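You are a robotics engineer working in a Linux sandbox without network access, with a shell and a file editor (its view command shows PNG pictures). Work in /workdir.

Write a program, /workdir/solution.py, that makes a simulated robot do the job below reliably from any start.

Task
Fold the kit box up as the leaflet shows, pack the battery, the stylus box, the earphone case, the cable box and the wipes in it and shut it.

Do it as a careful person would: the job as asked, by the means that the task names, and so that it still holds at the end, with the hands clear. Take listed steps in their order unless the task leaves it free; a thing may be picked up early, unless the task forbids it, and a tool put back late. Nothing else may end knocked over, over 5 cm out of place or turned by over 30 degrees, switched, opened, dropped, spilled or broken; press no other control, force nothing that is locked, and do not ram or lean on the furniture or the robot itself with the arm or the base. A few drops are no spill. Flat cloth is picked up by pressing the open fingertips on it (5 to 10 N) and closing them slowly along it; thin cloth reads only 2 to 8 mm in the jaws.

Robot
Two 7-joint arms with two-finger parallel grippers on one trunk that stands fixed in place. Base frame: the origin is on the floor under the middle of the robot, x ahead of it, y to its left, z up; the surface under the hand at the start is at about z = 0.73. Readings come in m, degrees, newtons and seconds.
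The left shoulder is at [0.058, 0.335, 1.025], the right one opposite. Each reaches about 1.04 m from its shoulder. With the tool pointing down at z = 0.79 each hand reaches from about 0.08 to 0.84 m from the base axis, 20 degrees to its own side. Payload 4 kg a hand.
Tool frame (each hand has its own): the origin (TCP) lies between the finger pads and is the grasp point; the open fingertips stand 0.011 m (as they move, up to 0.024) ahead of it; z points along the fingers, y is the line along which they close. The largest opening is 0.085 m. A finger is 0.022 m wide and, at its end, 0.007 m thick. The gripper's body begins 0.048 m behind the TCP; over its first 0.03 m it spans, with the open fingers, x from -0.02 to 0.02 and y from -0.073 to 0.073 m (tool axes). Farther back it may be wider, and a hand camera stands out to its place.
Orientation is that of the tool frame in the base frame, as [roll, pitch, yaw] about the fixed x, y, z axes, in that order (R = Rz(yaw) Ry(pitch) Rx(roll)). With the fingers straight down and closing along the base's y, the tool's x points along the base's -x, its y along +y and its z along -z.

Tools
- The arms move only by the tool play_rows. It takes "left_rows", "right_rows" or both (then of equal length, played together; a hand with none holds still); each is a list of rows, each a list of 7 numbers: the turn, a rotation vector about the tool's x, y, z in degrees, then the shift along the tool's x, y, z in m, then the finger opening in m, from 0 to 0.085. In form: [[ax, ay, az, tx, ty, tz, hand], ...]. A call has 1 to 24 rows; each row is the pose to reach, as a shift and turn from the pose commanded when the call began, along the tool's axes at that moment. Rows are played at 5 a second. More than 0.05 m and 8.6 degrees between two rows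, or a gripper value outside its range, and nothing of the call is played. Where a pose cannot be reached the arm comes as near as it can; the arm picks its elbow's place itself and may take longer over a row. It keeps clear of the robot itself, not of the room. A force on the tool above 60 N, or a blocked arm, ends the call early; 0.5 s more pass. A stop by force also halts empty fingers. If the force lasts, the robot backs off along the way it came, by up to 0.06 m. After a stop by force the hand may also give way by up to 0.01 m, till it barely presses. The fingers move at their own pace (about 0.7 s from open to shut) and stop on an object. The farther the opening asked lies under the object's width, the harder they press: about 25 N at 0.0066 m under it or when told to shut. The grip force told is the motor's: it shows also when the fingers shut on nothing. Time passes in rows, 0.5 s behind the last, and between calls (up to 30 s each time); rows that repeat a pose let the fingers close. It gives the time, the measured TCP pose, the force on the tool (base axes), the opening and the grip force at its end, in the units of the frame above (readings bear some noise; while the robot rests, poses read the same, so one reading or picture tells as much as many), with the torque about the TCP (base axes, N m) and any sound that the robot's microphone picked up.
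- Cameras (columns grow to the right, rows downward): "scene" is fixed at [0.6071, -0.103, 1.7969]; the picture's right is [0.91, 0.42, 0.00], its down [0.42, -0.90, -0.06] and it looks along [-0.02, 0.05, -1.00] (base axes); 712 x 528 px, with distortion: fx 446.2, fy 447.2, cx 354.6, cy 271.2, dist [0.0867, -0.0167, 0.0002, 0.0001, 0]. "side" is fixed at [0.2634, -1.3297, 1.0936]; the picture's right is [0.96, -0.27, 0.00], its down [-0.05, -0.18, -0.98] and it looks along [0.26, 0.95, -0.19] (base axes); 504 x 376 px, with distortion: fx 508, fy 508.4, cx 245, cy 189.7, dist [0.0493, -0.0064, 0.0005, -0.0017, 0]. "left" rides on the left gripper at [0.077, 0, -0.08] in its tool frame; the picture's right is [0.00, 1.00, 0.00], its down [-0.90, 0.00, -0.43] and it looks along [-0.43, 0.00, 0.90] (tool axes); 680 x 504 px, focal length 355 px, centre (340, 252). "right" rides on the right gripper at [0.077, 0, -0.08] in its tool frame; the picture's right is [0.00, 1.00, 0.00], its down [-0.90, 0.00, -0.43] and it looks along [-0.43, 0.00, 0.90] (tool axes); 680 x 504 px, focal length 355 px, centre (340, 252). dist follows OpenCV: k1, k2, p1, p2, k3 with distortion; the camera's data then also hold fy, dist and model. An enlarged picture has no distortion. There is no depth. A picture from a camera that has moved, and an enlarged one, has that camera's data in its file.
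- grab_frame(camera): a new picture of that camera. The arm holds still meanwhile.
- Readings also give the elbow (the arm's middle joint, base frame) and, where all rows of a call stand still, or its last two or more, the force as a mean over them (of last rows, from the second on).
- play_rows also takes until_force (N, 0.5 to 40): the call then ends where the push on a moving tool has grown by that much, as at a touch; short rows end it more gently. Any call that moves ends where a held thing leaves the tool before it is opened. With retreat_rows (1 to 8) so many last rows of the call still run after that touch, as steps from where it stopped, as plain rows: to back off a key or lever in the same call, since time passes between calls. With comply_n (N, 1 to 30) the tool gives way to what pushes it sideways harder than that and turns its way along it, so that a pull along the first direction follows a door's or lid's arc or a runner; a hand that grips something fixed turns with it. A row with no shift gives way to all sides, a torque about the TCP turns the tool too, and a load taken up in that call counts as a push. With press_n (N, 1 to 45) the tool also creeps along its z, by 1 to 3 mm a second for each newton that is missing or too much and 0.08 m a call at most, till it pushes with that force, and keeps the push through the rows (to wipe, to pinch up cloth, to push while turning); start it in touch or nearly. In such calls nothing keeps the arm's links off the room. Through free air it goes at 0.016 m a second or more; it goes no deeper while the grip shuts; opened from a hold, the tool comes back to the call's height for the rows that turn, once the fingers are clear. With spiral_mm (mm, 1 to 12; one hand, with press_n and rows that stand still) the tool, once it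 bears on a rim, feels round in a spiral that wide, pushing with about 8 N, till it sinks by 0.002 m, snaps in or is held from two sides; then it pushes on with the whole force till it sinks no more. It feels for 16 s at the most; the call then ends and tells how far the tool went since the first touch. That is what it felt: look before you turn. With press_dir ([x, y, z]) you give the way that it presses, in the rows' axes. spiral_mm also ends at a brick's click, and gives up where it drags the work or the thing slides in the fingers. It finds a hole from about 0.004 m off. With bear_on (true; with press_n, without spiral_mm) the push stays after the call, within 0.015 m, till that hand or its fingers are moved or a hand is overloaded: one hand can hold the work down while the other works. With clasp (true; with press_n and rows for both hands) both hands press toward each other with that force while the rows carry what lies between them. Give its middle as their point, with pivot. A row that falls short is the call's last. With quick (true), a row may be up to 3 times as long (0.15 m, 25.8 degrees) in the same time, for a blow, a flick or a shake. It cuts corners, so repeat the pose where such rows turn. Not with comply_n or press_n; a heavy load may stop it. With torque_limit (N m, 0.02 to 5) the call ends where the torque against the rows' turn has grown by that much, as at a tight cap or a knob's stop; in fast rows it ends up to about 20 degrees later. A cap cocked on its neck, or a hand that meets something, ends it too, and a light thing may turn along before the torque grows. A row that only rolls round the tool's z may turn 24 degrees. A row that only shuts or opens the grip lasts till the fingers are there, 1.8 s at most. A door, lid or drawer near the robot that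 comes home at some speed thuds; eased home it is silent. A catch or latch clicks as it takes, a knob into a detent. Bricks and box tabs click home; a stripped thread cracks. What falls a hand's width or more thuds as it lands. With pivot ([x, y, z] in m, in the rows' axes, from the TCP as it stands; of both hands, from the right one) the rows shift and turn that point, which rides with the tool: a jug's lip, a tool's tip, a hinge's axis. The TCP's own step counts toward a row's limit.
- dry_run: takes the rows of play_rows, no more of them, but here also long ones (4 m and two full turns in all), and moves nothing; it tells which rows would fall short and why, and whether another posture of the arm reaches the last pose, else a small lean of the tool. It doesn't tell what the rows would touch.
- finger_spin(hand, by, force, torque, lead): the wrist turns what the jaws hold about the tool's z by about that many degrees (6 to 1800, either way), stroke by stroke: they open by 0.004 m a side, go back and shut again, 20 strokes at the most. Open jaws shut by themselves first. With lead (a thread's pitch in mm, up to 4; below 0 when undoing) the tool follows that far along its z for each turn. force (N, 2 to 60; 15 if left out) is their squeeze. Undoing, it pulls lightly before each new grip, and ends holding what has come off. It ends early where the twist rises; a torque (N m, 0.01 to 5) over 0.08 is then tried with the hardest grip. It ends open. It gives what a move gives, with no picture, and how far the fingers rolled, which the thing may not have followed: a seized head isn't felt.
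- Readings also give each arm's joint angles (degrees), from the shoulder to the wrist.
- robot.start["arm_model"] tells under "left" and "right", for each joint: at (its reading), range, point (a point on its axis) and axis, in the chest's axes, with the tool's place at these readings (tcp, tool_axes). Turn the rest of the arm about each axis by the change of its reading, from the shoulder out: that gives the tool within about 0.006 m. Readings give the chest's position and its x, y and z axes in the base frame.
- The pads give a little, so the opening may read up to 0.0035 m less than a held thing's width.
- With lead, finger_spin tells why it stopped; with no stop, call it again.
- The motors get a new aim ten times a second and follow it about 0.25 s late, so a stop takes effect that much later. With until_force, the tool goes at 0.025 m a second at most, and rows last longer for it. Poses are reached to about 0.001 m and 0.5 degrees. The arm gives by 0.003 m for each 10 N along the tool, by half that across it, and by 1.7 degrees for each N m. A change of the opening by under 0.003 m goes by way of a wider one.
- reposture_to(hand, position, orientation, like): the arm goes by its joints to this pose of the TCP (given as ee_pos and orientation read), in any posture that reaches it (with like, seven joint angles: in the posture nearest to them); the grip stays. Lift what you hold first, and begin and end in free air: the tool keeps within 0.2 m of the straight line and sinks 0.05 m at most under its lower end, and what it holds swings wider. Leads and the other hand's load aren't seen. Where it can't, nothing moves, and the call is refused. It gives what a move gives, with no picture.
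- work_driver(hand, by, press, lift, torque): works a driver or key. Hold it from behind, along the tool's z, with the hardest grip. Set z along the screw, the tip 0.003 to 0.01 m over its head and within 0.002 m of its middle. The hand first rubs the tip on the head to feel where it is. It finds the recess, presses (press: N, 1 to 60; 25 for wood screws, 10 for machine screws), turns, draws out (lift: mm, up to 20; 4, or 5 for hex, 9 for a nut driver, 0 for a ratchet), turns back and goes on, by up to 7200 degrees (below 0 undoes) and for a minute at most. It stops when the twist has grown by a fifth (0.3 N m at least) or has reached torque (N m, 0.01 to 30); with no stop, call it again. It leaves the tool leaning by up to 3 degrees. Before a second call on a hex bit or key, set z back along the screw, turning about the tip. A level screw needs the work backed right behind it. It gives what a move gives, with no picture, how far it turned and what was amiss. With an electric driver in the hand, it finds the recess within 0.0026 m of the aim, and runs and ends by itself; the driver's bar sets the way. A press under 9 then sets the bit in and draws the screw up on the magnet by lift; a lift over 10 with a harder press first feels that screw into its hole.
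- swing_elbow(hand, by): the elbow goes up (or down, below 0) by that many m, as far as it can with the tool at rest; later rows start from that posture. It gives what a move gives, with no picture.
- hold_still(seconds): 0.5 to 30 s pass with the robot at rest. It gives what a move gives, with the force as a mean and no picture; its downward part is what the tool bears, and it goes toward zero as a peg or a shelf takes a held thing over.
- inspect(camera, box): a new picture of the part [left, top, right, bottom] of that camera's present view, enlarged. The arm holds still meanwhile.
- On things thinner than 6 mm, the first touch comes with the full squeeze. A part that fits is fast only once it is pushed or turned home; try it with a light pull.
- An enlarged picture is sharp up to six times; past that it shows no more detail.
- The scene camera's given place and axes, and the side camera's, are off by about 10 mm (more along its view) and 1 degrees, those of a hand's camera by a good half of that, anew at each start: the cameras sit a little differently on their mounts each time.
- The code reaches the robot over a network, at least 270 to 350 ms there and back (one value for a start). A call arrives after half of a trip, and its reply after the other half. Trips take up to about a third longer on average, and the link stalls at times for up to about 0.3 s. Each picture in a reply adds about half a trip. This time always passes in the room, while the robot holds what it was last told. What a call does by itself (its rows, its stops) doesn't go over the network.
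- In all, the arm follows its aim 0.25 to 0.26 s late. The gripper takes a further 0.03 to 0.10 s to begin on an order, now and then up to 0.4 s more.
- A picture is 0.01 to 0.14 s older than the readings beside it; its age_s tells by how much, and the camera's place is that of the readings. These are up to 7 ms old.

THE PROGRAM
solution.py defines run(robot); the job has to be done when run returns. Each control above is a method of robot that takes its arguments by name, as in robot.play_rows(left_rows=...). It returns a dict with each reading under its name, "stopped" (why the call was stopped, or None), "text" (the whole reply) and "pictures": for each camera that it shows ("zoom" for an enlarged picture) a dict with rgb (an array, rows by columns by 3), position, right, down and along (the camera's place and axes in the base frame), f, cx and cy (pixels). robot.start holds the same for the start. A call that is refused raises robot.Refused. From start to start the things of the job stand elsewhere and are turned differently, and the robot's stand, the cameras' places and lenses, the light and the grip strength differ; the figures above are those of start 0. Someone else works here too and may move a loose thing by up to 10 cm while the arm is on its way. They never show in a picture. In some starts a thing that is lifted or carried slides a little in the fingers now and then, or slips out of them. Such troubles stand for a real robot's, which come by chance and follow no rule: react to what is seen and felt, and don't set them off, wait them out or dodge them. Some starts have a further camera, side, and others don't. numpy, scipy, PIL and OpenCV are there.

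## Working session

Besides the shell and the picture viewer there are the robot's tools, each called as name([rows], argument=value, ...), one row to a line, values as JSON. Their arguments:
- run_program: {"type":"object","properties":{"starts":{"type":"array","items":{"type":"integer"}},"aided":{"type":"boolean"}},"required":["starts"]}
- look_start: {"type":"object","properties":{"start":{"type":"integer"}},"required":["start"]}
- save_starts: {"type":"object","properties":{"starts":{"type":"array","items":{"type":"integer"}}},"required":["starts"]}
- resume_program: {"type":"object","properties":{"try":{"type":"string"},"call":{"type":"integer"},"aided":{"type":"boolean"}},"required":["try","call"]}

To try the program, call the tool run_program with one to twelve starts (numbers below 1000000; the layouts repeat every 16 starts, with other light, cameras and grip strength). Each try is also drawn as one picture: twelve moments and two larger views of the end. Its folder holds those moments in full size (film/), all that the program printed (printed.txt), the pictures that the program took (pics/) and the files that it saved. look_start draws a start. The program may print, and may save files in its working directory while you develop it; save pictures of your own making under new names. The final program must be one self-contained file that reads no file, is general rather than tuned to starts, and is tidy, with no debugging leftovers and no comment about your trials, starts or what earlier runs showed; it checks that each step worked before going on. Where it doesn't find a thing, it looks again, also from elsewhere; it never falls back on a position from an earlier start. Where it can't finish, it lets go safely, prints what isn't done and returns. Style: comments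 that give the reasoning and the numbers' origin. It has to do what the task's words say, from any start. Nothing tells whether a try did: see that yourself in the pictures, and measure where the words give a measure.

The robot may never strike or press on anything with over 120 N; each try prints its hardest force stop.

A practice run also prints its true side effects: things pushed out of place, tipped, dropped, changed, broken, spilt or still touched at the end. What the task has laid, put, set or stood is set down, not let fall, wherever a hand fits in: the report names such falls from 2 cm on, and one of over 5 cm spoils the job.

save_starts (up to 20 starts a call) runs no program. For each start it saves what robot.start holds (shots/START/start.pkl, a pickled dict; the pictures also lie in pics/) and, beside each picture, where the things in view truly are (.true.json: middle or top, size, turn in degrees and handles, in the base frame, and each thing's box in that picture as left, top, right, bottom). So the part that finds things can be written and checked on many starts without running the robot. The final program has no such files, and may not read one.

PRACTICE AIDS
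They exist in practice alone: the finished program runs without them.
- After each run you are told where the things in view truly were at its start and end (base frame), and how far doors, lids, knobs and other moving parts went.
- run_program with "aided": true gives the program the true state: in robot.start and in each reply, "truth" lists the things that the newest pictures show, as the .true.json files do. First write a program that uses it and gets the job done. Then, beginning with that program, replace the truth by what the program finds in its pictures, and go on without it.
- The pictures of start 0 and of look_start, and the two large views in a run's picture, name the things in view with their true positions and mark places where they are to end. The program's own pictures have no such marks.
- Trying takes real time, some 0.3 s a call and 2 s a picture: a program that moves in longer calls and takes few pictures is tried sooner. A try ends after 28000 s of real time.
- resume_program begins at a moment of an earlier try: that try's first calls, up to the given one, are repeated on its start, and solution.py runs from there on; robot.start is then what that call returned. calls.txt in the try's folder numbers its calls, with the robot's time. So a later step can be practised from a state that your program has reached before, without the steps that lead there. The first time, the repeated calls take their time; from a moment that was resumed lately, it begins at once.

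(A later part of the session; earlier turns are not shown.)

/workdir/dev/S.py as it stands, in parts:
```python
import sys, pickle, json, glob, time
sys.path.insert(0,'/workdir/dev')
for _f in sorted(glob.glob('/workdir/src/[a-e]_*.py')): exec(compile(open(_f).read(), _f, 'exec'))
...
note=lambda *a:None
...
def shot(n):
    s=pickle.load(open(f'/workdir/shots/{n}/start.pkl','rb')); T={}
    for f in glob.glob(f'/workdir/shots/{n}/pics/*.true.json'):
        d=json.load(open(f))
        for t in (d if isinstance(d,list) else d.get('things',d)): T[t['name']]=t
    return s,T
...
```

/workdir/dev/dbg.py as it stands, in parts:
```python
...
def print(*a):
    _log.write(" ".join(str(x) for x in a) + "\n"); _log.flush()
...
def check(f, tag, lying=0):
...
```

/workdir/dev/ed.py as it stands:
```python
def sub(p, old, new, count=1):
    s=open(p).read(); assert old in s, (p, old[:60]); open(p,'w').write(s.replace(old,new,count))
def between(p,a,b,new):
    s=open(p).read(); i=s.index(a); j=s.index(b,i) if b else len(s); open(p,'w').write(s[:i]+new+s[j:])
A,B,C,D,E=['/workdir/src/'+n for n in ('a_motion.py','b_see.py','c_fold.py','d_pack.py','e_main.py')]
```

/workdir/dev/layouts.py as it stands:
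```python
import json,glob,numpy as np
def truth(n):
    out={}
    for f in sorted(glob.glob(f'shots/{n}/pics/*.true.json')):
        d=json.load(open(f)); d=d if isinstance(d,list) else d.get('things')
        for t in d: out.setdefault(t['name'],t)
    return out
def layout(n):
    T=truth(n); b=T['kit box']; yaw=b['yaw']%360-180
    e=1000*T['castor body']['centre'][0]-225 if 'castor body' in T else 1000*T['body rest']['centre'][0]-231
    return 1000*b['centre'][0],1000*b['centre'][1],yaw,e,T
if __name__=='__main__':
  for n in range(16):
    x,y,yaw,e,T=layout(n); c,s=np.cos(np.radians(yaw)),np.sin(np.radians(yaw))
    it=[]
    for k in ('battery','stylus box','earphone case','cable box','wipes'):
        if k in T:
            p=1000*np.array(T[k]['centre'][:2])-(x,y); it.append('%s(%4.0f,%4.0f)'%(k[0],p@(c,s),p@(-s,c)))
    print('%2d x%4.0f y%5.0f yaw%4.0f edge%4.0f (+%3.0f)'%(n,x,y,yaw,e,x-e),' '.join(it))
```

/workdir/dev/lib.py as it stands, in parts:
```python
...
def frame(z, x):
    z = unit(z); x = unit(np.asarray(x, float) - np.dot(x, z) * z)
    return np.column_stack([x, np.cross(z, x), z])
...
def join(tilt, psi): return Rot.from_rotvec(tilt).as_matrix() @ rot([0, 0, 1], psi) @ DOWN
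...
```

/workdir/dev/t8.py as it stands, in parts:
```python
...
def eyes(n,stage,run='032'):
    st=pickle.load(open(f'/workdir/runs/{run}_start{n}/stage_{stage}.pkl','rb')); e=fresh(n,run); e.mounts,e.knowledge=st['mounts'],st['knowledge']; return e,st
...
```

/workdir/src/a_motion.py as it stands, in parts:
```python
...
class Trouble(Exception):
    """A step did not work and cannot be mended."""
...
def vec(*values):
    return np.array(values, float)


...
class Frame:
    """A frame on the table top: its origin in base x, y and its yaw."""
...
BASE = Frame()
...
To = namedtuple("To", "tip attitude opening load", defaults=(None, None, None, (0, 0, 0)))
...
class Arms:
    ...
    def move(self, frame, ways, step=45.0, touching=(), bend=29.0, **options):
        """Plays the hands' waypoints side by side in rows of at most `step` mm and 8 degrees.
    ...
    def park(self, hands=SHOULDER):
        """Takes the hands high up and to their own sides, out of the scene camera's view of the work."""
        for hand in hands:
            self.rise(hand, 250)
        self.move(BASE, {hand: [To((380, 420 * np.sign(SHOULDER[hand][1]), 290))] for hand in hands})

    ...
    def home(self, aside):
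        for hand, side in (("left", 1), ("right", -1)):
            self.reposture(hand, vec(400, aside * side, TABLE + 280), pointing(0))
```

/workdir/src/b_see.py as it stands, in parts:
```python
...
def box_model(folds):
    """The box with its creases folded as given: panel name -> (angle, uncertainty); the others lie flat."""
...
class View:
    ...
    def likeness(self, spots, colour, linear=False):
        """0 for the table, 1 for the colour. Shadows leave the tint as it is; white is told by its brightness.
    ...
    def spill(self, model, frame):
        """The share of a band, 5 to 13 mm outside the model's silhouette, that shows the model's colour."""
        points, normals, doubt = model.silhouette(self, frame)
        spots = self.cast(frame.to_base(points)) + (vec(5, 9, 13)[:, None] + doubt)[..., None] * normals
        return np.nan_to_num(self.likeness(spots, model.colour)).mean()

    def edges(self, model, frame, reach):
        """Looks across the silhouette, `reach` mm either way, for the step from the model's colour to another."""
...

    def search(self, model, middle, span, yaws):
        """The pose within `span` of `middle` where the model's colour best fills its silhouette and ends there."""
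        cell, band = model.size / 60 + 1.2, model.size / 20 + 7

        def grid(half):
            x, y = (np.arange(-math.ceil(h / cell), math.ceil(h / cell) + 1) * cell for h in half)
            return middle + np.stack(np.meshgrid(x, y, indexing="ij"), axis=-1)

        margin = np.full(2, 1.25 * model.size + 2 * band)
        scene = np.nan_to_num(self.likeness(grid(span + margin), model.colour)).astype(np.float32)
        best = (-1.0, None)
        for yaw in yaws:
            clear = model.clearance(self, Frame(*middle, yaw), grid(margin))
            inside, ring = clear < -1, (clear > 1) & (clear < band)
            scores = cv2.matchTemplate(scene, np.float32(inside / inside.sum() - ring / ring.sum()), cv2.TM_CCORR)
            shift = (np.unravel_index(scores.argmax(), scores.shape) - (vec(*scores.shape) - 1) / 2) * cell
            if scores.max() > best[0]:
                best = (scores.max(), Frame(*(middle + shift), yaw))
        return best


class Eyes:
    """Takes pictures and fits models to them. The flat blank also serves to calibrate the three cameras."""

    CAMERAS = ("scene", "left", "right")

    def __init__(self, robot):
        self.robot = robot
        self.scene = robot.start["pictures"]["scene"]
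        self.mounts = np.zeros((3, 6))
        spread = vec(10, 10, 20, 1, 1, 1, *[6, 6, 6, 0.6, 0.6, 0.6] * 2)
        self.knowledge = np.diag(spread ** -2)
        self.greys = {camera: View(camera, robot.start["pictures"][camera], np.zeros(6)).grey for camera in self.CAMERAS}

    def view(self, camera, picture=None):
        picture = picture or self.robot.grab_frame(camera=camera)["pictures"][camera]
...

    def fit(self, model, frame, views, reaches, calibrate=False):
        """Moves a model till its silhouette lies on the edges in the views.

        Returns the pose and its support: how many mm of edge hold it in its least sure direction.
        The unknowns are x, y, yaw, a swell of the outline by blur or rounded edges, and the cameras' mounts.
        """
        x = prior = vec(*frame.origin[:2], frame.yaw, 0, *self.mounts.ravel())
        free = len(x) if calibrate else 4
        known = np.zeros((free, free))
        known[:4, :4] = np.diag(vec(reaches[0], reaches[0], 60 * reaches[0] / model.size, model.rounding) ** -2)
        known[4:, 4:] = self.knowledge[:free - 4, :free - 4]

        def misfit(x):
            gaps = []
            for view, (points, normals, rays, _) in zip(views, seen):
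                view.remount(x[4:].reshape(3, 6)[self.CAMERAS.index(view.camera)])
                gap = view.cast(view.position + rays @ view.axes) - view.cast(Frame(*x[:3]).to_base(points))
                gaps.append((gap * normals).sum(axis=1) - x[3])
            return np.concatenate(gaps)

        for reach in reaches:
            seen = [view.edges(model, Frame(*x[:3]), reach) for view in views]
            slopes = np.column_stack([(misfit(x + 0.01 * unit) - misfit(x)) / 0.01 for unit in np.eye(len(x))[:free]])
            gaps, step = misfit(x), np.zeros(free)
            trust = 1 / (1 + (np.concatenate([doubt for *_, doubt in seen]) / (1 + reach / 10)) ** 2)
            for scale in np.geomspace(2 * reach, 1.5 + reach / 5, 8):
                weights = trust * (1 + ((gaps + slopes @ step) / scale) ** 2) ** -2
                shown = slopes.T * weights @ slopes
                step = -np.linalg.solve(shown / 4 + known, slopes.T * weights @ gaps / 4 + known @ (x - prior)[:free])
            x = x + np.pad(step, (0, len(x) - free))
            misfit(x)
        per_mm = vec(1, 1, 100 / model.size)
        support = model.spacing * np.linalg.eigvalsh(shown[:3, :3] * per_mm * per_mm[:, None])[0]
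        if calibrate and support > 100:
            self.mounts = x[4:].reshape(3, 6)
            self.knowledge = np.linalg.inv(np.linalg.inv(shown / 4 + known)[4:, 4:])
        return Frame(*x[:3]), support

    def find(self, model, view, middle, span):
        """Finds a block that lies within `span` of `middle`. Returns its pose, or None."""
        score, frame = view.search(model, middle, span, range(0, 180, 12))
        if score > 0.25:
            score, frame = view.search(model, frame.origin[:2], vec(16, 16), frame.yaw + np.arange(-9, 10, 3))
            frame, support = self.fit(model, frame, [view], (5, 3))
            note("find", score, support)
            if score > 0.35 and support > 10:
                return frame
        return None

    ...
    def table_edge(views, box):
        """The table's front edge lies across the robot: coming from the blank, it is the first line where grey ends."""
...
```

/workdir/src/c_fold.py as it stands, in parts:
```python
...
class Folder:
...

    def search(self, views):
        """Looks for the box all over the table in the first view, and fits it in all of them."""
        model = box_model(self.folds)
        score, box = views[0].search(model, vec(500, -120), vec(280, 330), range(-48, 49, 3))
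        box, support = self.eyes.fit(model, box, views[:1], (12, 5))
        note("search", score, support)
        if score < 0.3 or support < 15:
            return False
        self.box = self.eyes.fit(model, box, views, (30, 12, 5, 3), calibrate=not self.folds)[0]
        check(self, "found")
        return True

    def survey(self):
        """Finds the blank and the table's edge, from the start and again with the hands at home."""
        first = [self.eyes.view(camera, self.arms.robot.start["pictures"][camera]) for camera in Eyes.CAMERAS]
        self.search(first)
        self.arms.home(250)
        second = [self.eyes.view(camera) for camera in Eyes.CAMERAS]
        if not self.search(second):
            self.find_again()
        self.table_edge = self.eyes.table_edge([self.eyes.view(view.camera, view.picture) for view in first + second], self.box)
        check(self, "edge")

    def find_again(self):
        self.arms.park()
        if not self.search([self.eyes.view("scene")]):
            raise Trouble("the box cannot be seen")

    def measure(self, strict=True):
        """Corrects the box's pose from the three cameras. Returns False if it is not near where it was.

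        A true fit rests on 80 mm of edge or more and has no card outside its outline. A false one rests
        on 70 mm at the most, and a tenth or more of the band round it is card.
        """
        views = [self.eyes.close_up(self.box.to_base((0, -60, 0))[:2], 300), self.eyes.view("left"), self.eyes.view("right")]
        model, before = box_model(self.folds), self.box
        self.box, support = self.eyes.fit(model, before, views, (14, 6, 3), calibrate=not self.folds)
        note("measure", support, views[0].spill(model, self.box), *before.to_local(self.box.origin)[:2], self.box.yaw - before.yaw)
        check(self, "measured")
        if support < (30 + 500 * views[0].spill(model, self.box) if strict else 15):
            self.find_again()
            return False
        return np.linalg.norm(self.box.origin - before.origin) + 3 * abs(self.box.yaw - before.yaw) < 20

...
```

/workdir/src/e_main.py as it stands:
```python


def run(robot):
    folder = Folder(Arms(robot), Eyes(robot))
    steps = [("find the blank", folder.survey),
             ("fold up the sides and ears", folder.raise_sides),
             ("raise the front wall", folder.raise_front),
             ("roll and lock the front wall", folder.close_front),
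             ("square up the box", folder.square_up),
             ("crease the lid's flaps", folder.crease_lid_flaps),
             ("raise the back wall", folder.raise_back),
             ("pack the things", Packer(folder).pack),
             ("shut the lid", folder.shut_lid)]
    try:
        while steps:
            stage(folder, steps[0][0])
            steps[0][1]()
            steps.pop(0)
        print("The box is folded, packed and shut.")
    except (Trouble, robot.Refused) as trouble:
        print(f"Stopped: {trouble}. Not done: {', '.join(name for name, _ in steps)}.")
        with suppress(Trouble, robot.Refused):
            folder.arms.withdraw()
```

View /workdir/tmp.png

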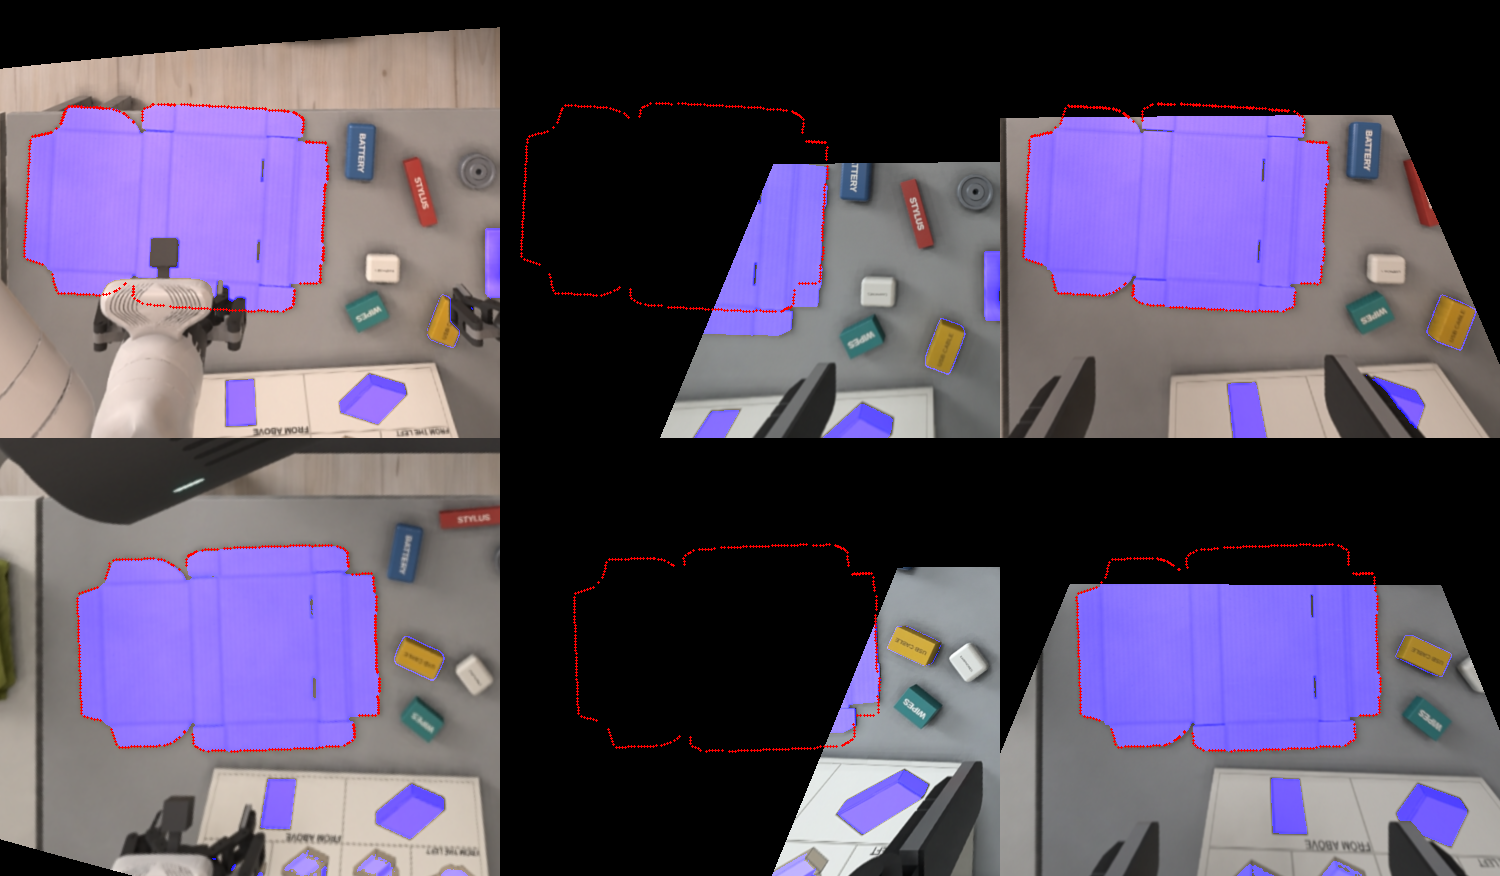

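```bash
cd /workdir && cat > /tmp/e.py <<'EOF'
import sys; sys.path.insert(0,'/workdir/dev')
from ed import *
sub(B, '''    def search(self, model, middle, span, yaws):
        """The pose within `span` of `middle` where the model's colour best fills its silhouette and ends there."""''',
'''    def search(self, model, middle, span, yaws, unseen=0.0):
        """The pose within `span` of `middle` where the model's colour best fills its silhouette and ends there.

        `unseen` is the likeness that is assumed outside the picture.
        """''')
sub(B, "np.nan_to_num(self.likeness(grid(span + margin), model.colour))", "np.nan_to_num(self.likeness(grid(span + margin), model.colour), nan=unseen)")
sub(B, "reaches, calibrate=False):", "reaches, calibrate=False, seen=None):")
sub(B, '''        The unknowns are x, y, yaw, a swell of the outline by blur or rounded edges, and the cameras' mounts.
''', '''        The unknowns are x, y, yaw, a swell of the outline by blur or rounded edges, and the cameras' mounts.
        The edges are looked for anew within each of `reaches`, unless those of the first round are given as `seen`.
''')
sub(B, "            seen = [view.edges(model, Frame(*x[:3]), reach) for view in views]\n", "            seen = seen or [view.edges(model, Frame(*x[:3]), reach) for view in views]\n")
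sub(B, '''            misfit(x)
        per_mm''', '''            misfit(x)
            seen = None
        per_mm''')
sub(B, "        if calibrate and support > 100:\n", "        if calibrate and support > 100 and max(view.spill(model, Frame(*x[:3])) for view in views) < 0.05:\n")
sub(B, '''    def find(self, model, view, middle, span):''', '''    def calibrate(self, model, frame, views):
        """At first the cameras disagree by up to 40 mm, so each takes the edges from its own best pose of the model."""
        poses = [view.search(model, frame.origin[:2], vec(140, 140), frame.yaw + np.arange(-9, 10, 3), 0.5)[1] for view in views]
        note("own", *[np.round([*p.origin[:2], p.yaw]) for p in poses])
        return self.fit(model, poses[-1], views, (30, 12, 5, 3), True, [view.edges(model, pose, 8) for view, pose in zip(views, poses)])[0]

    def find(self, model, view, middle, span):''')
between(C, '    def search(self, views):', '    def measure(', '''    def search(self):
        """Looks for the box all over the table, with the hands out of the scene camera's way."""
        model, view = box_model(self.folds), self.eyes.view("scene")
        score, box = view.search(model, vec(500, -120), vec(280, 330), range(-48, 49, 3))
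        self.box, support = self.eyes.fit(model, box, [view], (12, 5, 3))
        note("search", score, support)
        if score < 0.3 or support < 15:
            raise Trouble("the box cannot be seen")
        return view

    def survey(self):
        """Finds the blank and the table's edge, and calibrates the cameras: each hand's sees half of the blank or more."""
        self.arms.home(420)
        for height in (280, 240, 320):
            whole = self.search()
            x, y = self.box.origin[:2]
            self.arms.move(BASE, {"left": [To((x, y + 250, height))], "right": [To((x, y - 300, height))]})
            views = [self.eyes.view(camera) for camera in Eyes.CAMERAS]
            self.box = self.eyes.calibrate(box_model({}), self.box, views)
            check(self, "found"); note(np.round(self.eyes.mounts.ravel(), 1))
            if self.eyes.mounts.any():
                self.table_edge = self.eyes.table_edge([self.eyes.view("scene", whole.picture), *views], self.box)
                check(self, "edge")
                return
            self.arms.park()
        raise Trouble("the cameras do not agree on the blank")

''')
sub(C, '''            self.find_again()
''', '''            self.arms.park()
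            self.search()
''')
EOF
python3 /tmp/e.py; grep -n find_again src/*.py; cat > dev/t13.py <<'EOF'
from S import *
import os
out=[]
for n in sorted(int(d) for d in os.listdir('/workdir/shots'))[int(sys.argv[1])::2]:
    s,T=shot(n); b=T['kit box']; e=Eyes(type('R',(),{'start':s})); m=box_model({})
    vs=[e.view(c,s['pictures'][c]) for c in Eyes.CAMERAS]
    sc,f=vs[0].search(m,vec(500,-120),vec(280,330),range(-48,49,3)); f,sup0=e.fit(m,f,vs[:1],(12,5)); e0=np.linalg.norm(f.origin[:2]-1000*np.array(b['centre'][:2]))
    t=time.process_time(); f=e.calibrate(m,f,vs); t=time.process_time()-t
    z=np.abs(e.mounts.ravel()/vec(10,10,20,1,1,1,*[6,6,6,.6,.6,.6]*2)).max()
    out.append('%d: e%.0f>%.0f z%.1f s%.2f'%(n,e0,np.linalg.norm(f.origin[:2]-1000*np.array(b['centre'][:2])),z,max(v.spill(m,f) for v in vs)))
print(' | '.join(out), t)
EOF
cd dev; (python3 t13.py 0 & python3 t13.py 1; wait)
```

```text
0: e23>4 z0.7 s0.00 | 2: e6>3 z1.2 s0.00 | 4: e19>2 z1.8 s0.00 | 6: e14>3 z1.4 s0.00 | 8: e21>7 z1.2 s0.00 | 10: e17>26 z5.3 s0.01 | 12: e16>4 z1.1 s0.00 | 14: e35>5 z1.1 s0.00 | 25: e2>2 z2.1 s0.00 | 101: e7>4 z0.9 s0.00 | 103: e9>4 z0.8 s0.00 | 105: e20>10 z1.5 s0.00 | 107: e15>7 z1.8 s0.00 | 109: e33>5 z1.6 s0.00 | 111: e31>4 z1.0 s0.00 | 113: e15>6 z1.4 s0.00 | 115: e25>4 z0.9 s0.00 | 117: e11>6 z1.1 s0.00 | 119: e22>5 z1.4 s0.00 | 121: e14>5 z1.8 s0.00 | 123: e8>1 z0.8 s0.00 | 125: e20>6 z1.1 s0.00 | 127: e9>3 z0.9 s0.00 | 129: e19>2 z1.5 s0.00 | 131: e7>1 z1.8 s0.00 | 133: e13>3 z0.9 s0.00 | 135: e1>2 z1.0 s0.00 | 137: e22>5 z1.2 s0.00 1.108156246
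1: e4>6 z1.8 s0.00 | 3: e24>3 z1.2 s0.00 | 5: e2>7 z1.6 s0.00 | 7: e13>8 z1.2 s0.00 | 9: e28>4 z1.7 s0.00 | 11: e6>3 z0.9 s0.00 | 13: e16>2 z1.3 s0.00 | 15: e18>3 z1.0 s0.00 | 100: e12>1 z0.6 s0.00 | 102: e4>3 z0.7 s0.00 | 104: e37>2 z1.5 s0.00 | 106: e22>6 z1.1 s0.00 | 108: e22>4 z1.5 s0.00 | 110: e6>3 z0.8 s0.00 | 112: e20>2 z0.9 s0.01 | 114: e17>3 z1.6 s0.00 | 116: e26>4 z1.3 s0.00 | 118: e13>4 z0.6 s0.00 | 120: e12>2 z0.8 s0.00 | 122: e19>1 z1.3 s0.00 | 124: e30>12 z0.0 s0.27 | 126: e16>2 z1.3 s0.00 | 128: e19>3 z1.3 s0.00 | 130: e21>4 z1.7 s0.00 | 132: e43>12 z0.9 s0.00 | 134: e3>8 z1.2 s0.00 | 136: e11>3 z1.3 s0.00 | 138: e13>36 z6.3 s0.05 1.4574368080000042
```

```bash
cd /workdir && cat > /tmp/e.py <<'EOF'
import sys; sys.path.insert(0,'/workdir/dev')
from ed import *
sub(B, '''    CAMERAS = ("scene", "left", "right")
''', '''    CAMERAS = ("scene", "left", "right")
    # How far the cameras' mounts are usually off (mm and degrees), from the robot's description.
    SPREAD = vec(10, 10, 20, 1, 1, 1, *[6, 6, 6, 0.6, 0.6, 0.6] * 2)
''')
sub(B, '''        spread = vec(10, 10, 20, 1, 1, 1, *[6, 6, 6, 0.6, 0.6, 0.6] * 2)
        self.knowledge = np.diag(spread ** -2)
''', '''        self.knowledge = np.diag(self.SPREAD ** -2)
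''')
sub(B, '''        if calibrate and support > 100 and max(view.spill(model, Frame(*x[:3])) for view in views) < 0.05:
''', '''        # A camera that has locked on to wrong edges shows card outside the outline, or gets an unlikely mount.
        if (calibrate and support > 100 and np.abs(x[4:] / self.SPREAD).max() < 4.5
                and max(view.spill(model, Frame(*x[:3])) for view in views) < 0.05):
''')
EOF
python3 /tmp/e.py; dev/mk full; sed -n 1,70p dev/mock.py | head -75
```

```text
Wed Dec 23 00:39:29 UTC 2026
# kinematic mock: catches exceptions, heading and reach violations, and close hands
import sys, os, pickle, numpy as np
sys.path.insert(0,'/workdir/dev'); os.makedirs('/tmp/mock',exist_ok=True)
import layouts
os.chdir('/workdir'); L={n:layouts.layout(n) for n in range(16)}; os.chdir('/tmp/mock')
G={}; exec(compile(open('/workdir/solution.py').read(),'solution.py','exec'),G); say=print
globals().update({k:v for k,v in G.items() if k not in('print','__builtins__')})
class Refused(Exception): pass
def mock(n):
    x,y,yaw,edge,T=L[n]; start=pickle.load(open(f'/workdir/shots/{n}/start.pkl','rb')); S=dict(stage='',worst={},rows=0,h={'left':0,'right':0})
    now={k:v for k,v in start.items() if k!='pictures'}; now['stopped']=None; now['text']=''; aim={}; loads={h:np.zeros(3) for h in SHOULDER}
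    def flag(k,v): S['worst'][S['stage'],k]=max(S['worst'].get((S['stage'],k),0),v)
    def put(h,p,a): now[h+'_ee_pos']=list(p/1000); now[h+'_orientation']=list(Rotation.from_matrix(a).as_euler('xyz',degrees=True))
    class R:
        def reposture_to(s,hand,position,orientation,like):
            aim[hand]=(1000*np.array(position),Rotation.from_euler('xyz',orientation,degrees=True).as_matrix()); put(hand,*aim[hand]); S['h'][hand]=0; return dict(now)
        def hold_still(s,seconds): return dict(now)
        def play_rows(s,**kw):
            path={}
            for h in SHOULDER:
                rows=kw.get(h+'_rows')
                if not rows: continue
                assert len(rows)<=24; p0,a0=aim[h]; last=aim[h]; path[h]=[]
                for r in rows:
                    p,a=p0+a0@np.array(r[3:6])*1000,a0@turn(r[:3],1); assert 0<=r[6]<=.085
                    assert np.linalg.norm(p-last[0])<50 and Rotation.from_matrix(a@last[1].T).magnitude()<np.radians(8.6)
                    last=(p,a); path[h].append(last); hd=np.degrees(np.arctan2(a[1,0]+a[0,1],a[0,0]-a[1,1])); S['h'][h]+=(hd-S['h'][h]+180)%360-180
                    lo,hi=HEADINGS[h]
                    if not lo-3<S['h'][h]<hi+3: flag(h+' heading',max(lo-S['h'][h],S['h'][h]-hi))
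                    span=np.linalg.norm(p-309*a[:,2]-SHOULDER[h])
                    if span>730 or span<247: flag(h+' span',max(span-730,247-span)); len(sys.argv)>1 and say(h,np.round(p),span,np.round(aim[h][0]))
                    lean=np.degrees(np.arccos(min(1,-a[2,2])))
                    if lean>12 and S['stage'].startswith('pack') and p[2]<770: flag(h+' lean',lean)
                    cam=p+a@(100,0,-70)
                    for q in (cam,p+a@(0,45,-60),p+a@(0,-45,-60)):
                        v=q[0]-(q[2]-730)/2-edge+11-411
                        if v>-10: flag(h+' leaflet+10',v+10)
                aim[h]=last; put(h,last[0]+Arms.give(h,last[0])@loads[h],last[1]); now[h+'_ft_force']=list(loads[h]); now[h+'_gripper_width']=rows[-1][6]+.008*(S['stage'].startswith('pack'))+.004*(rows[-1][6]<.004 and S['stage'].startswith('fold up'))
            k=max(map(len,path.values())); S['rows']+=k+4
            for i in range(k):
                P=[]
                for h in SHOULDER:
                    p,a=path[h][i] if h in path else aim[h]
                    P.append(np.array([(*(p+a@c),r) for c,r in (((0,0,10),15),((0,0,-30),30),((0,0,-80),45),((75,0,-85),30),((0,0,-150),45),((0,0,-230),45),((0,0,-309),50))]))
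                d=(np.linalg.norm(P[0][:,None,:3]-P[1][None,:,:3],axis=-1)-P[0][:,None,3]-P[1][None,:,3]).min()
                if d<15: flag('close',15-d); len(sys.argv)>1 and say('close',round(d),np.round(P[0][0,:3]),np.round(P[1][0,:3]),divmod((np.linalg.norm(P[0][:,None,:3]-P[1][None,:,:3],axis=-1)-P[0][:,None,3]-P[1][None,:,3]).argmin(),7))
            now['heard']='click, click' if max(l[2] for l in loads.values())>44 else ''; return dict(now)
    R.start=start; R.Refused=Refused
    g0=Arms._goals
    def goals(s,h,way,frame,t,b):
        for w in way:
            if w.tip is not None: loads[h]=frame.axes@np.asarray(w.load,float)
        return g0(s,h,way,frame,t,b)
    Arms._goals=goals
    things={t.colour:Frame(*(1000*np.array(T[t.name]['centre'][:2])),T[t.name]['yaw']+90) for t in THINGS}
    class V:
        camera='scene'; picture=None
        def spill(s,*a): return 0
        def search(s,m,mid,span,yaws): return .8,Frame(x,y,yaw)
    Eyes.view=Eyes.close_up=lambda s,*a:V(); Eyes.fit=lambda s,m,f,*a,**k:(Frame(*f.origin[:2],f.yaw),300); Eyes.find=lambda s,m,*a:things[m.colour]; Eyes.table_edge=staticmethod(lambda *a:edge-11)
    Folder.is_shut=lambda s:True; Folder.stands=lambda *a:True
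    lay=Packer.lay
    def lay1(s,t,h,*a):
        r=lay(s,t,h,*a); things[t.colour]=Frame(*s.folder.box.to_base((*t.place,0))[:2],h); return r
    Packer.lay=lay1
    G['see']=G['check']=lambda *a,**k:None; G['stage']=lambda f,name:S.update(stage=name); out=[]; G['print']=lambda *a:out.append(' '.join(map(str,a)))
    G['run'](R()); Arms._goals=g0; Packer.lay=lay
    say(n,out[-1][:60],'%ds'%(S['rows']/5),'; '.join('%s %s %.0f'%(k[0][:14],k[1],v) for k,v in S['worst'].items()))
    if len(sys.argv)>1: say('\n'.join(o for o in out if 'plan' in o))
for n in [int(a) for a in sys.argv[1:]] or range(16): mock(n)
```

```bash
cd /workdir && sed -i 's/Eyes.find=lambda s,m,\*a:things\[m.colour\];/Eyes.find=lambda s,m,*a:things[m.colour]; Eyes.calibrate=lambda s,m,f,v:(s.mounts.fill(.1),f)[1];/' dev/mock.py && python3 dev/mock.py 2>&1 | cut -c1-220
```

```text
Traceback (most recent call last):
  File "/workdir/dev/mock.py", line 70, in <module>
    for n in [int(a) for a in sys.argv[1:]] or range(16): mock(n)
                                                          ~~~~^^^
  File "/workdir/dev/mock.py", line 67, in mock
    G['run'](R()); Arms._goals=g0; Packer.lay=lay
    ~~~~~~~~^^^^^
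  File "solution.py", line 1300, in run
    steps[0][1]()
    ~~~~~~~~~~~^^
  File "solution.py", line 948, in close_front
    self.lock_front(self.flatten_front())
    ~~~~~~~~~~~~~~~^^^^^^^^^^^^^^^^^^^^^^
  File "solution.py", line 932, in lock_front
    self.both([To(opening=self.arms.width("left") - 3)], [To(top + UP * 20), To(top + UP * 6), To(top, load=UP * 15), STAY], step=15)
    ~~~~~~~~~^^^^^^^^^^^^^^^^^^^^^^^^^^^^^^^^^^^^^^^^^^^^^^^^^^^^^^^^^^^^^^^^^^^^^^^^^^^^^^^^^^^^^^^^^^^^^^^^^^^^^^^^^^^^^^^^^^^^^^^^
  File "solution.py", line 692, in both
    return self.arms.move(self.box, {"left": left, "right": right}, **options)
           ~~~~~~~~~~~~~~^^^^^^^^^^^^^^^^^^^^^^^^^^^^^^^^^^^^^^^^^^^^^^^^^^^^^
  File "solution.py", line 196, in move
    if not self._play({hand: rows[first:first + 24] for hand, rows in poses.items()}, options):
           ~~~~~~~~~~^^^^^^^^^^^^^^^^^^^^^^^^^^^^^^^^^^^^^^^^^^^^^^^^^^^^^^^^^^^^^^^^^^^^^^^^^
  File "solution.py", line 1340, in _play1
    try: return _play0(self, poses, options)
                ~~~~~~^^^^^^^^^^^^^^^^^^^^^^
  File "solution.py", line 206, in _play
    self.now = self.robot.play_rows(**rows, **options)
               ~~~~~~~~~~~~~~~~~~~~^^^^^^^^^^^^^^^^^^^
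  File "/workdir/dev/mock.py", line 25, in play_rows
    p,a=p0+a0@np.array(r[3:6])*1000,a0@turn(r[:3],1); assert 0<=r[6]<=.085
                                                             ^^^^^^^^^^^^^
AssertionError
```

```bash
cd /workdir && sed -i 's/To(opening=self.arms.width("left") - 3)/To(opening=6)/' src/c_fold.py && dev/mk full && python3 dev/mock.py 2>&1 | cut -c1-220
```

```text
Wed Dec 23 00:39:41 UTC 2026
0 The box is folded, packed and shut. 436s crease the lid close 10
1 The box is folded, packed and shut. 450s crease the lid close 4
2 The box is folded, packed and shut. 446s crease the lid close 9
3 The box is folded, packed and shut. 442s crease the lid close 9
4 The box is folded, packed and shut. 430s crease the lid close 9
5 The box is folded, packed and shut. 421s crease the lid close 10
6 The box is folded, packed and shut. 421s crease the lid close 9
7 The box is folded, packed and shut. 420s crease the lid close 9
8 The box is folded, packed and shut. 421s crease the lid close 9
9 The box is folded, packed and shut. 426s crease the lid close 10
10 The box is folded, packed and shut. 426s crease the lid close 10
11 The box is folded, packed and shut. 423s crease the lid close 9
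12 The box is folded, packed and shut. 445s pack the thing left lean 20
13 The box is folded, packed and shut. 436s crease the lid close 10
14 The box is folded, packed and shut. 439s crease the lid close 10
15 The box is folded, packed and shut. 421s crease the lid close 9
```

run_program(starts=[19,20,21,22,23,24,27,28,109,122,124,138], aided=true)

```text
start 19: the program ran to its end; ended at 569 s after 306 calls; force stops 0; side effects: none; picture: runs/042_start19/film.png
truly, at the start (base frame, m): kit box middle [0.402, -0.209, 0.731], turned -166.0 degrees; battery middle [0.549, 0.173, 0.739], turned -103.0 degrees; kit box inside top [0.402, -0.211, 0.733], turned -166.0 degrees; stylus box middle [0.253, 0.014, 0.738], turned -166.0 degrees; earphone case middle [0.331, 0.02, 0.739], turned 11.0 degrees; cable box middle [0.418, 0.169, 0.739], turned -90.0 degrees; wipes middle [0.529, 0.039, 0.738], turned 27.0 degrees; castor body middle [0.424, 0.267, 0.757], turned -90.0 degrees; body rest middle [0.43, 0.268, 0.745], turned -90.0 degrees; kit box left back ear middle [0.561, -0.271, 0.731], turned to 0.0 degrees (shut 90.0, open 0.0); kit box back wall middle [0.426, -0.306, 0.731], turned to -0.0 degrees (shut 90.0, open 0.0); kit box left lid wing middle [0.575, -0.368, 0.731], turned to 0.0 degrees (shut 90.0, open 0.0); kit box lid middle [0.449, -0.397, 0.731], turned to 0.0 degrees (shut 90.0, open 0.0); grey castor wheel middle [0.283, 0.208, 0.739], turned -90.0 degrees; kit box left side middle [0.537, -0.175, 0.731], turned to 0.0 degrees (shut 90.0, open 0.0); grey castor wheel middle [0.283, 0.292, 0.739], turned -90.0 degrees
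truly, at the end (base frame, m): kit box middle [0.453, -0.176, 0.731], turned -178.0 degrees; battery middle [0.399, -0.209, 0.742], turned -87.0 degrees; kit box inside top [0.453, -0.178, 0.733], turned -178.0 degrees; stylus box middle [0.505, -0.216, 0.741], turned -88.0 degrees; earphone case middle [0.389, -0.153, 0.742], turned 3.0 degrees; cable box middle [0.516, -0.156, 0.742], turned -177.0 degrees; wipes middle [0.45, -0.153, 0.741], turned 2.0 degrees; kit box lid flap middle [0.462, -0.4, 0.863], turned to 60.9 degrees (shut 90.0, open 0.0); castor body middle [0.424, 0.267, 0.757], turned -90.0 degrees; castor stem middle [0.283, 0.365, 0.758], turned -90.0 degrees; body rest middle [0.43, 0.268, 0.745], turned -90.0 degrees; kit box right lid wing middle [0.349, -0.343, 0.817], turned to 95.6 degrees (shut 90.0, open 0.0); grey castor wheel middle [0.283, 0.292, 0.739], turned -90.0 degrees; castor axle middle [0.301, 0.446, 0.771], turned -90.0 degrees; brake disc middle [0.267, 0.408, 0.752], turned -90.0 degrees; kit box lid middle [0.46, -0.346, 0.802], turned to 0.1 degrees (shut 90.0, open 0.0)
truly, parts that move: kit box left back ear turns from 90 (shut) to 0 (open) degrees: 0 at the start, -29.2 to 172 on the way, 94.4 at the end; kit box back wall turns from 90 (shut) to 0 (open) degrees: -0 at the start, -0.2 to 87.5 on the way, 36.9 at the end; kit box left lid wing turns from 90 (shut) to 0 (open) degrees: 0 at the start, 0 to 172 on the way, 96 at the end; kit box lid turns from 90 (shut) to 0 (open) degrees: 0 at the start, -2.5 to 10.3 on the way, 0.1 at the end; kit box left side turns from 90 (shut) to 0 (open) degrees: 0 at the start, 0 to 147.7 on the way, 89.5 at the end; kit box right lid wing turns from 90 (shut) to 0 (open)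 degrees: 0 at the start, 0 to 172 on the way, 95.6 at the end; kit box lid flap turns from 90 (shut) to 0 (open) degrees: 0 at the start, 0 to 116.4 on the way, 60.9 at the end; kit box inner wall turns from 90 (shut) to 0 (open) degrees: 0 at the start, -1 to 126.8 on the way, 89.7 at the end

start 20: the program ran to its end; ended at 620 s after 333 calls; force stops 0; side effects: none; picture: runs/042_start20/film.png
truly, at the start (base frame, m): kit box middle [0.476, -0.128, 0.731], turned -178.0 degrees; battery middle [0.321, 0.09, 0.739], turned -101.0 degrees; kit box inside top [0.476, -0.129, 0.733], turned -178.0 degrees; stylus box middle [0.264, 0.197, 0.738], turned 5.0 degrees; earphone case middle [0.513, 0.198, 0.739], turned -53.0 degrees; cable box middle [0.487, 0.112, 0.739], turned 155.0 degrees; wipes middle [0.584, 0.116, 0.738], turned 141.0 degrees; castor body middle [0.474, 0.318, 0.757], turned -90.0 degrees; body rest middle [0.48, 0.318, 0.745], turned -90.0 degrees; kit box front wall middle [0.472, -0.028, 0.731], turned to -0.0 degrees (shut 90.0, open 0.0); kit box wall top middle [0.471, -0.003, 0.731], turned to -0.0 degrees (shut 90.0, open 0.0); castor stem middle [0.333, 0.415, 0.758], turned -90.0 degrees; kit box inner wall middle [0.47, 0.023, 0.731], turned to 0.0 degrees (shut 90.0, open 0.0); castor axle middle [0.351, 0.496, 0.771], turned -90.0 degrees; kit box right side middle [0.337, -0.132, 0.731], turned to 0.0 degrees (shut 90.0, open 0.0); kit box right front ear middle [0.333, -0.031, 0.731], turned to -0.0 degrees (shut 90.0, open 0.0)
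truly, at the end (base frame, m): kit box middle [0.457, -0.076, 0.731], turned -179.0 degrees; battery middle [0.405, -0.112, 0.742], turned -89.0 degrees; kit box inside top [0.457, -0.078, 0.733], turned -179.0 degrees; stylus box middle [0.504, -0.118, 0.741], turned -89.0 degrees; earphone case middle [0.396, -0.054, 0.742], turned 1.0 degrees; cable box middle [0.521, -0.058, 0.742], turned -179.0 degrees; wipes middle [0.456, -0.049, 0.741], turned -179.0 degrees; kit box wall top middle [0.456, -0.003, 0.777], turned to 90.0 degrees (shut 90.0, open 0.0); kit box front wall middle [0.456, 0.001, 0.754], turned to 89.4 degrees (shut 90.0, open 0.0); kit box inner wall middle [0.456, -0.007, 0.754], turned to 89.1 degrees (shut 90.0, open 0.0); kit box lid flap middle [0.456, -0.011, 0.755], turned to 86.1 degrees (shut 90.0, open 0.0); kit box left front ear middle [0.544, -0.002, 0.754], turned to 89.6 degrees (shut 90.0, open 0.0); kit box right front ear middle [0.369, -0.004, 0.753], turned to 89.6 degrees (shut 90.0, open 0.0); kit box lid middle [0.457, -0.083, 0.775], turned to 93.6 degrees (shut 90.0, open 0.0); kit box back wall middle [0.458, -0.154, 0.754], turned to 87.6 degrees (shut 90.0, open 0.0); kit box right lid wing middle [0.346, -0.082, 0.758], turned to 95.7 degrees (shut 90.0, open 0.0)
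truly, parts that move: kit box front wall turns from 90 (shut) to 0 (open) degrees: -0 at the start, -0.1 to 92.3 on the way, 89.4 at the end; kit box wall top turns from 90 (shut) to 0 (open) degrees: -0 at the start, -0 to 93.9 on the way, 90 at the end; kit box inner wall turns from 90 (shut) to 0 (open) degrees: 0 at the start, -1.8 to 126.4 on the way, 89.1 at the end; kit box right side turns from 90 (shut) to 0 (open) degrees: 0 at the start, 0 to 147.4 on the way, 91.7 at the end; kit box right front ear turns from 90 (shut) to 0 (open) degrees: -0 at the start, -28.6 to 172 on the way, 89.6 at the end; kit box lid flap turns from 90 (shut) to 0 (open) degrees: 0 at the start, 0 to 121.2 on the way, 86.1 at the end; kit box right lid wing turns from 90 (shut) to 0 (open) degrees: 0 at the start, 0 to 172 on the way, 95.7 at the end; kit box lid turns from 90 (shut) to 0 (open) degrees: 0 at the start, -2.6 to 93.6 on the way, 93.6 at the end

start 21: the program ran to its end; ended at 628 s after 319 calls; force stops 0; side effects: none; picture: runs/042_start21/film.png
truly, at the start (base frame, m): kit box middle [0.458, -0.152, 0.731], turned -156.0 degrees; battery middle [0.457, 0.101, 0.739], turned -179.0 degrees; kit box inside top [0.458, -0.153, 0.733], turned -156.0 degrees; stylus box middle [0.35, 0.128, 0.738], turned -120.0 degrees; earphone case middle [0.618, 0.138, 0.739], turned 122.0 degrees; cable box middle [0.539, 0.171, 0.739], turned -169.0 degrees; wipes middle [0.463, 0.225, 0.738], turned -110.0 degrees; castor body middle [0.524, 0.318, 0.757], turned -90.0 degrees; body rest middle [0.53, 0.318, 0.745], turned -90.0 degrees; kit box front wall middle [0.417, -0.061, 0.731], turned to -0.0 degrees (shut 90.0, open 0.0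); kit box wall top middle [0.406, -0.038, 0.731], turned to -0.0 degrees (shut 90.0, open 0.0); kit box inner wall middle [0.396, -0.014, 0.731], turned to 0.0 degrees (shut 90.0, open 0.0); castor stem middle [0.383, 0.415, 0.758], turned -90.0 degrees; grey castor wheel middle [0.383, 0.342, 0.739], turned -90.0 degrees; kit box left front ear middle [0.542, -0.002, 0.731], turned to -0.0 degrees (shut 90.0, open 0.0); grey castor wheel middle [0.383, 0.258, 0.739], turned -90.0 degrees
truly, at the end (base frame, m): kit box middle [0.475, -0.136, 0.731], turned 180.0 degrees; battery middle [0.417, -0.166, 0.742], turned -90.0 degrees; kit box inside top [0.475, -0.137, 0.733], turned 180.0 degrees; stylus box middle [0.527, -0.172, 0.741], turned -90.0 degrees; earphone case middle [0.415, -0.112, 0.742], turned 180.0 degrees; cable box middle [0.54, -0.119, 0.742], turned 180.0 degrees; wipes middle [0.476, -0.114, 0.741], turned 180.0 degrees; kit box wall top middle [0.476, -0.062, 0.776], turned to 91.0 degrees (shut 90.0, open 0.0); kit box front wall middle [0.476, -0.059, 0.754], turned to 89.4 degrees (shut 90.0, open 0.0); kit box inner wall middle [0.476, -0.066, 0.754], turned to 88.1 degrees (shut 90.0, open 0.0); kit box lid flap middle [0.476, -0.07, 0.754], turned to 85.7 degrees (shut 90.0, open 0.0); kit box right front ear middle [0.388, -0.062, 0.754], turned to 89.6 degrees (shut 90.0, open 0.0); kit box left front ear middle [0.564, -0.063, 0.754], turned to 89.6 degrees (shut 90.0, open 0.0); kit box lid middle [0.475, -0.142, 0.774], turned to 93.9 degrees (shut 90.0, open 0.0); kit box back wall middle [0.475, -0.213, 0.754], turned to 87.6 degrees (shut 90.0, open 0.0); kit box right lid wing middle [0.365, -0.14, 0.757], turned to 95.7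 degrees (shut 90.0, open 0.0)
truly, parts that move: kit box front wall turns from 90 (shut) to 0 (open) degrees: -0 at the start, -0.1 to 91 on the way, 89.4 at the end; kit box wall top turns from 90 (shut) to 0 (open) degrees: -0 at the start, -0 to 93.8 on the way, 91 at the end; kit box inner wall turns from 90 (shut) to 0 (open) degrees: 0 at the start, -0.2 to 125.3 on the way, 88.1 at the end; kit box left front ear turns from 90 (shut) to 0 (open) degrees: -0 at the start, -24.8 to 172 on the way, 89.6 at the end; kit box right lid wing turns from 90 (shut) to 0 (open) degrees: 0 at the start, 0 to 172 on the way, 95.7 at the end; kit box right back ear turns from 90 (shut) to 0 (open) degrees: 0 at the start, -27.5 to 172 on the way, 92.1 at the end; kit box lid flap turns from 90 (shut) to 0 (open) degrees: 0 at the start, 0 to 120.4 on the way, 85.7 at the end; kit box lid turns from 90 (shut) to 0 (open) degrees: 0 at the start, -2.5 to 93.9 on the way, 93.9 at the end

start 22: the program ran to its end; ended at 577 s after 315 calls; force stops 0; side effects: none; picture: runs/042_start22/film.png
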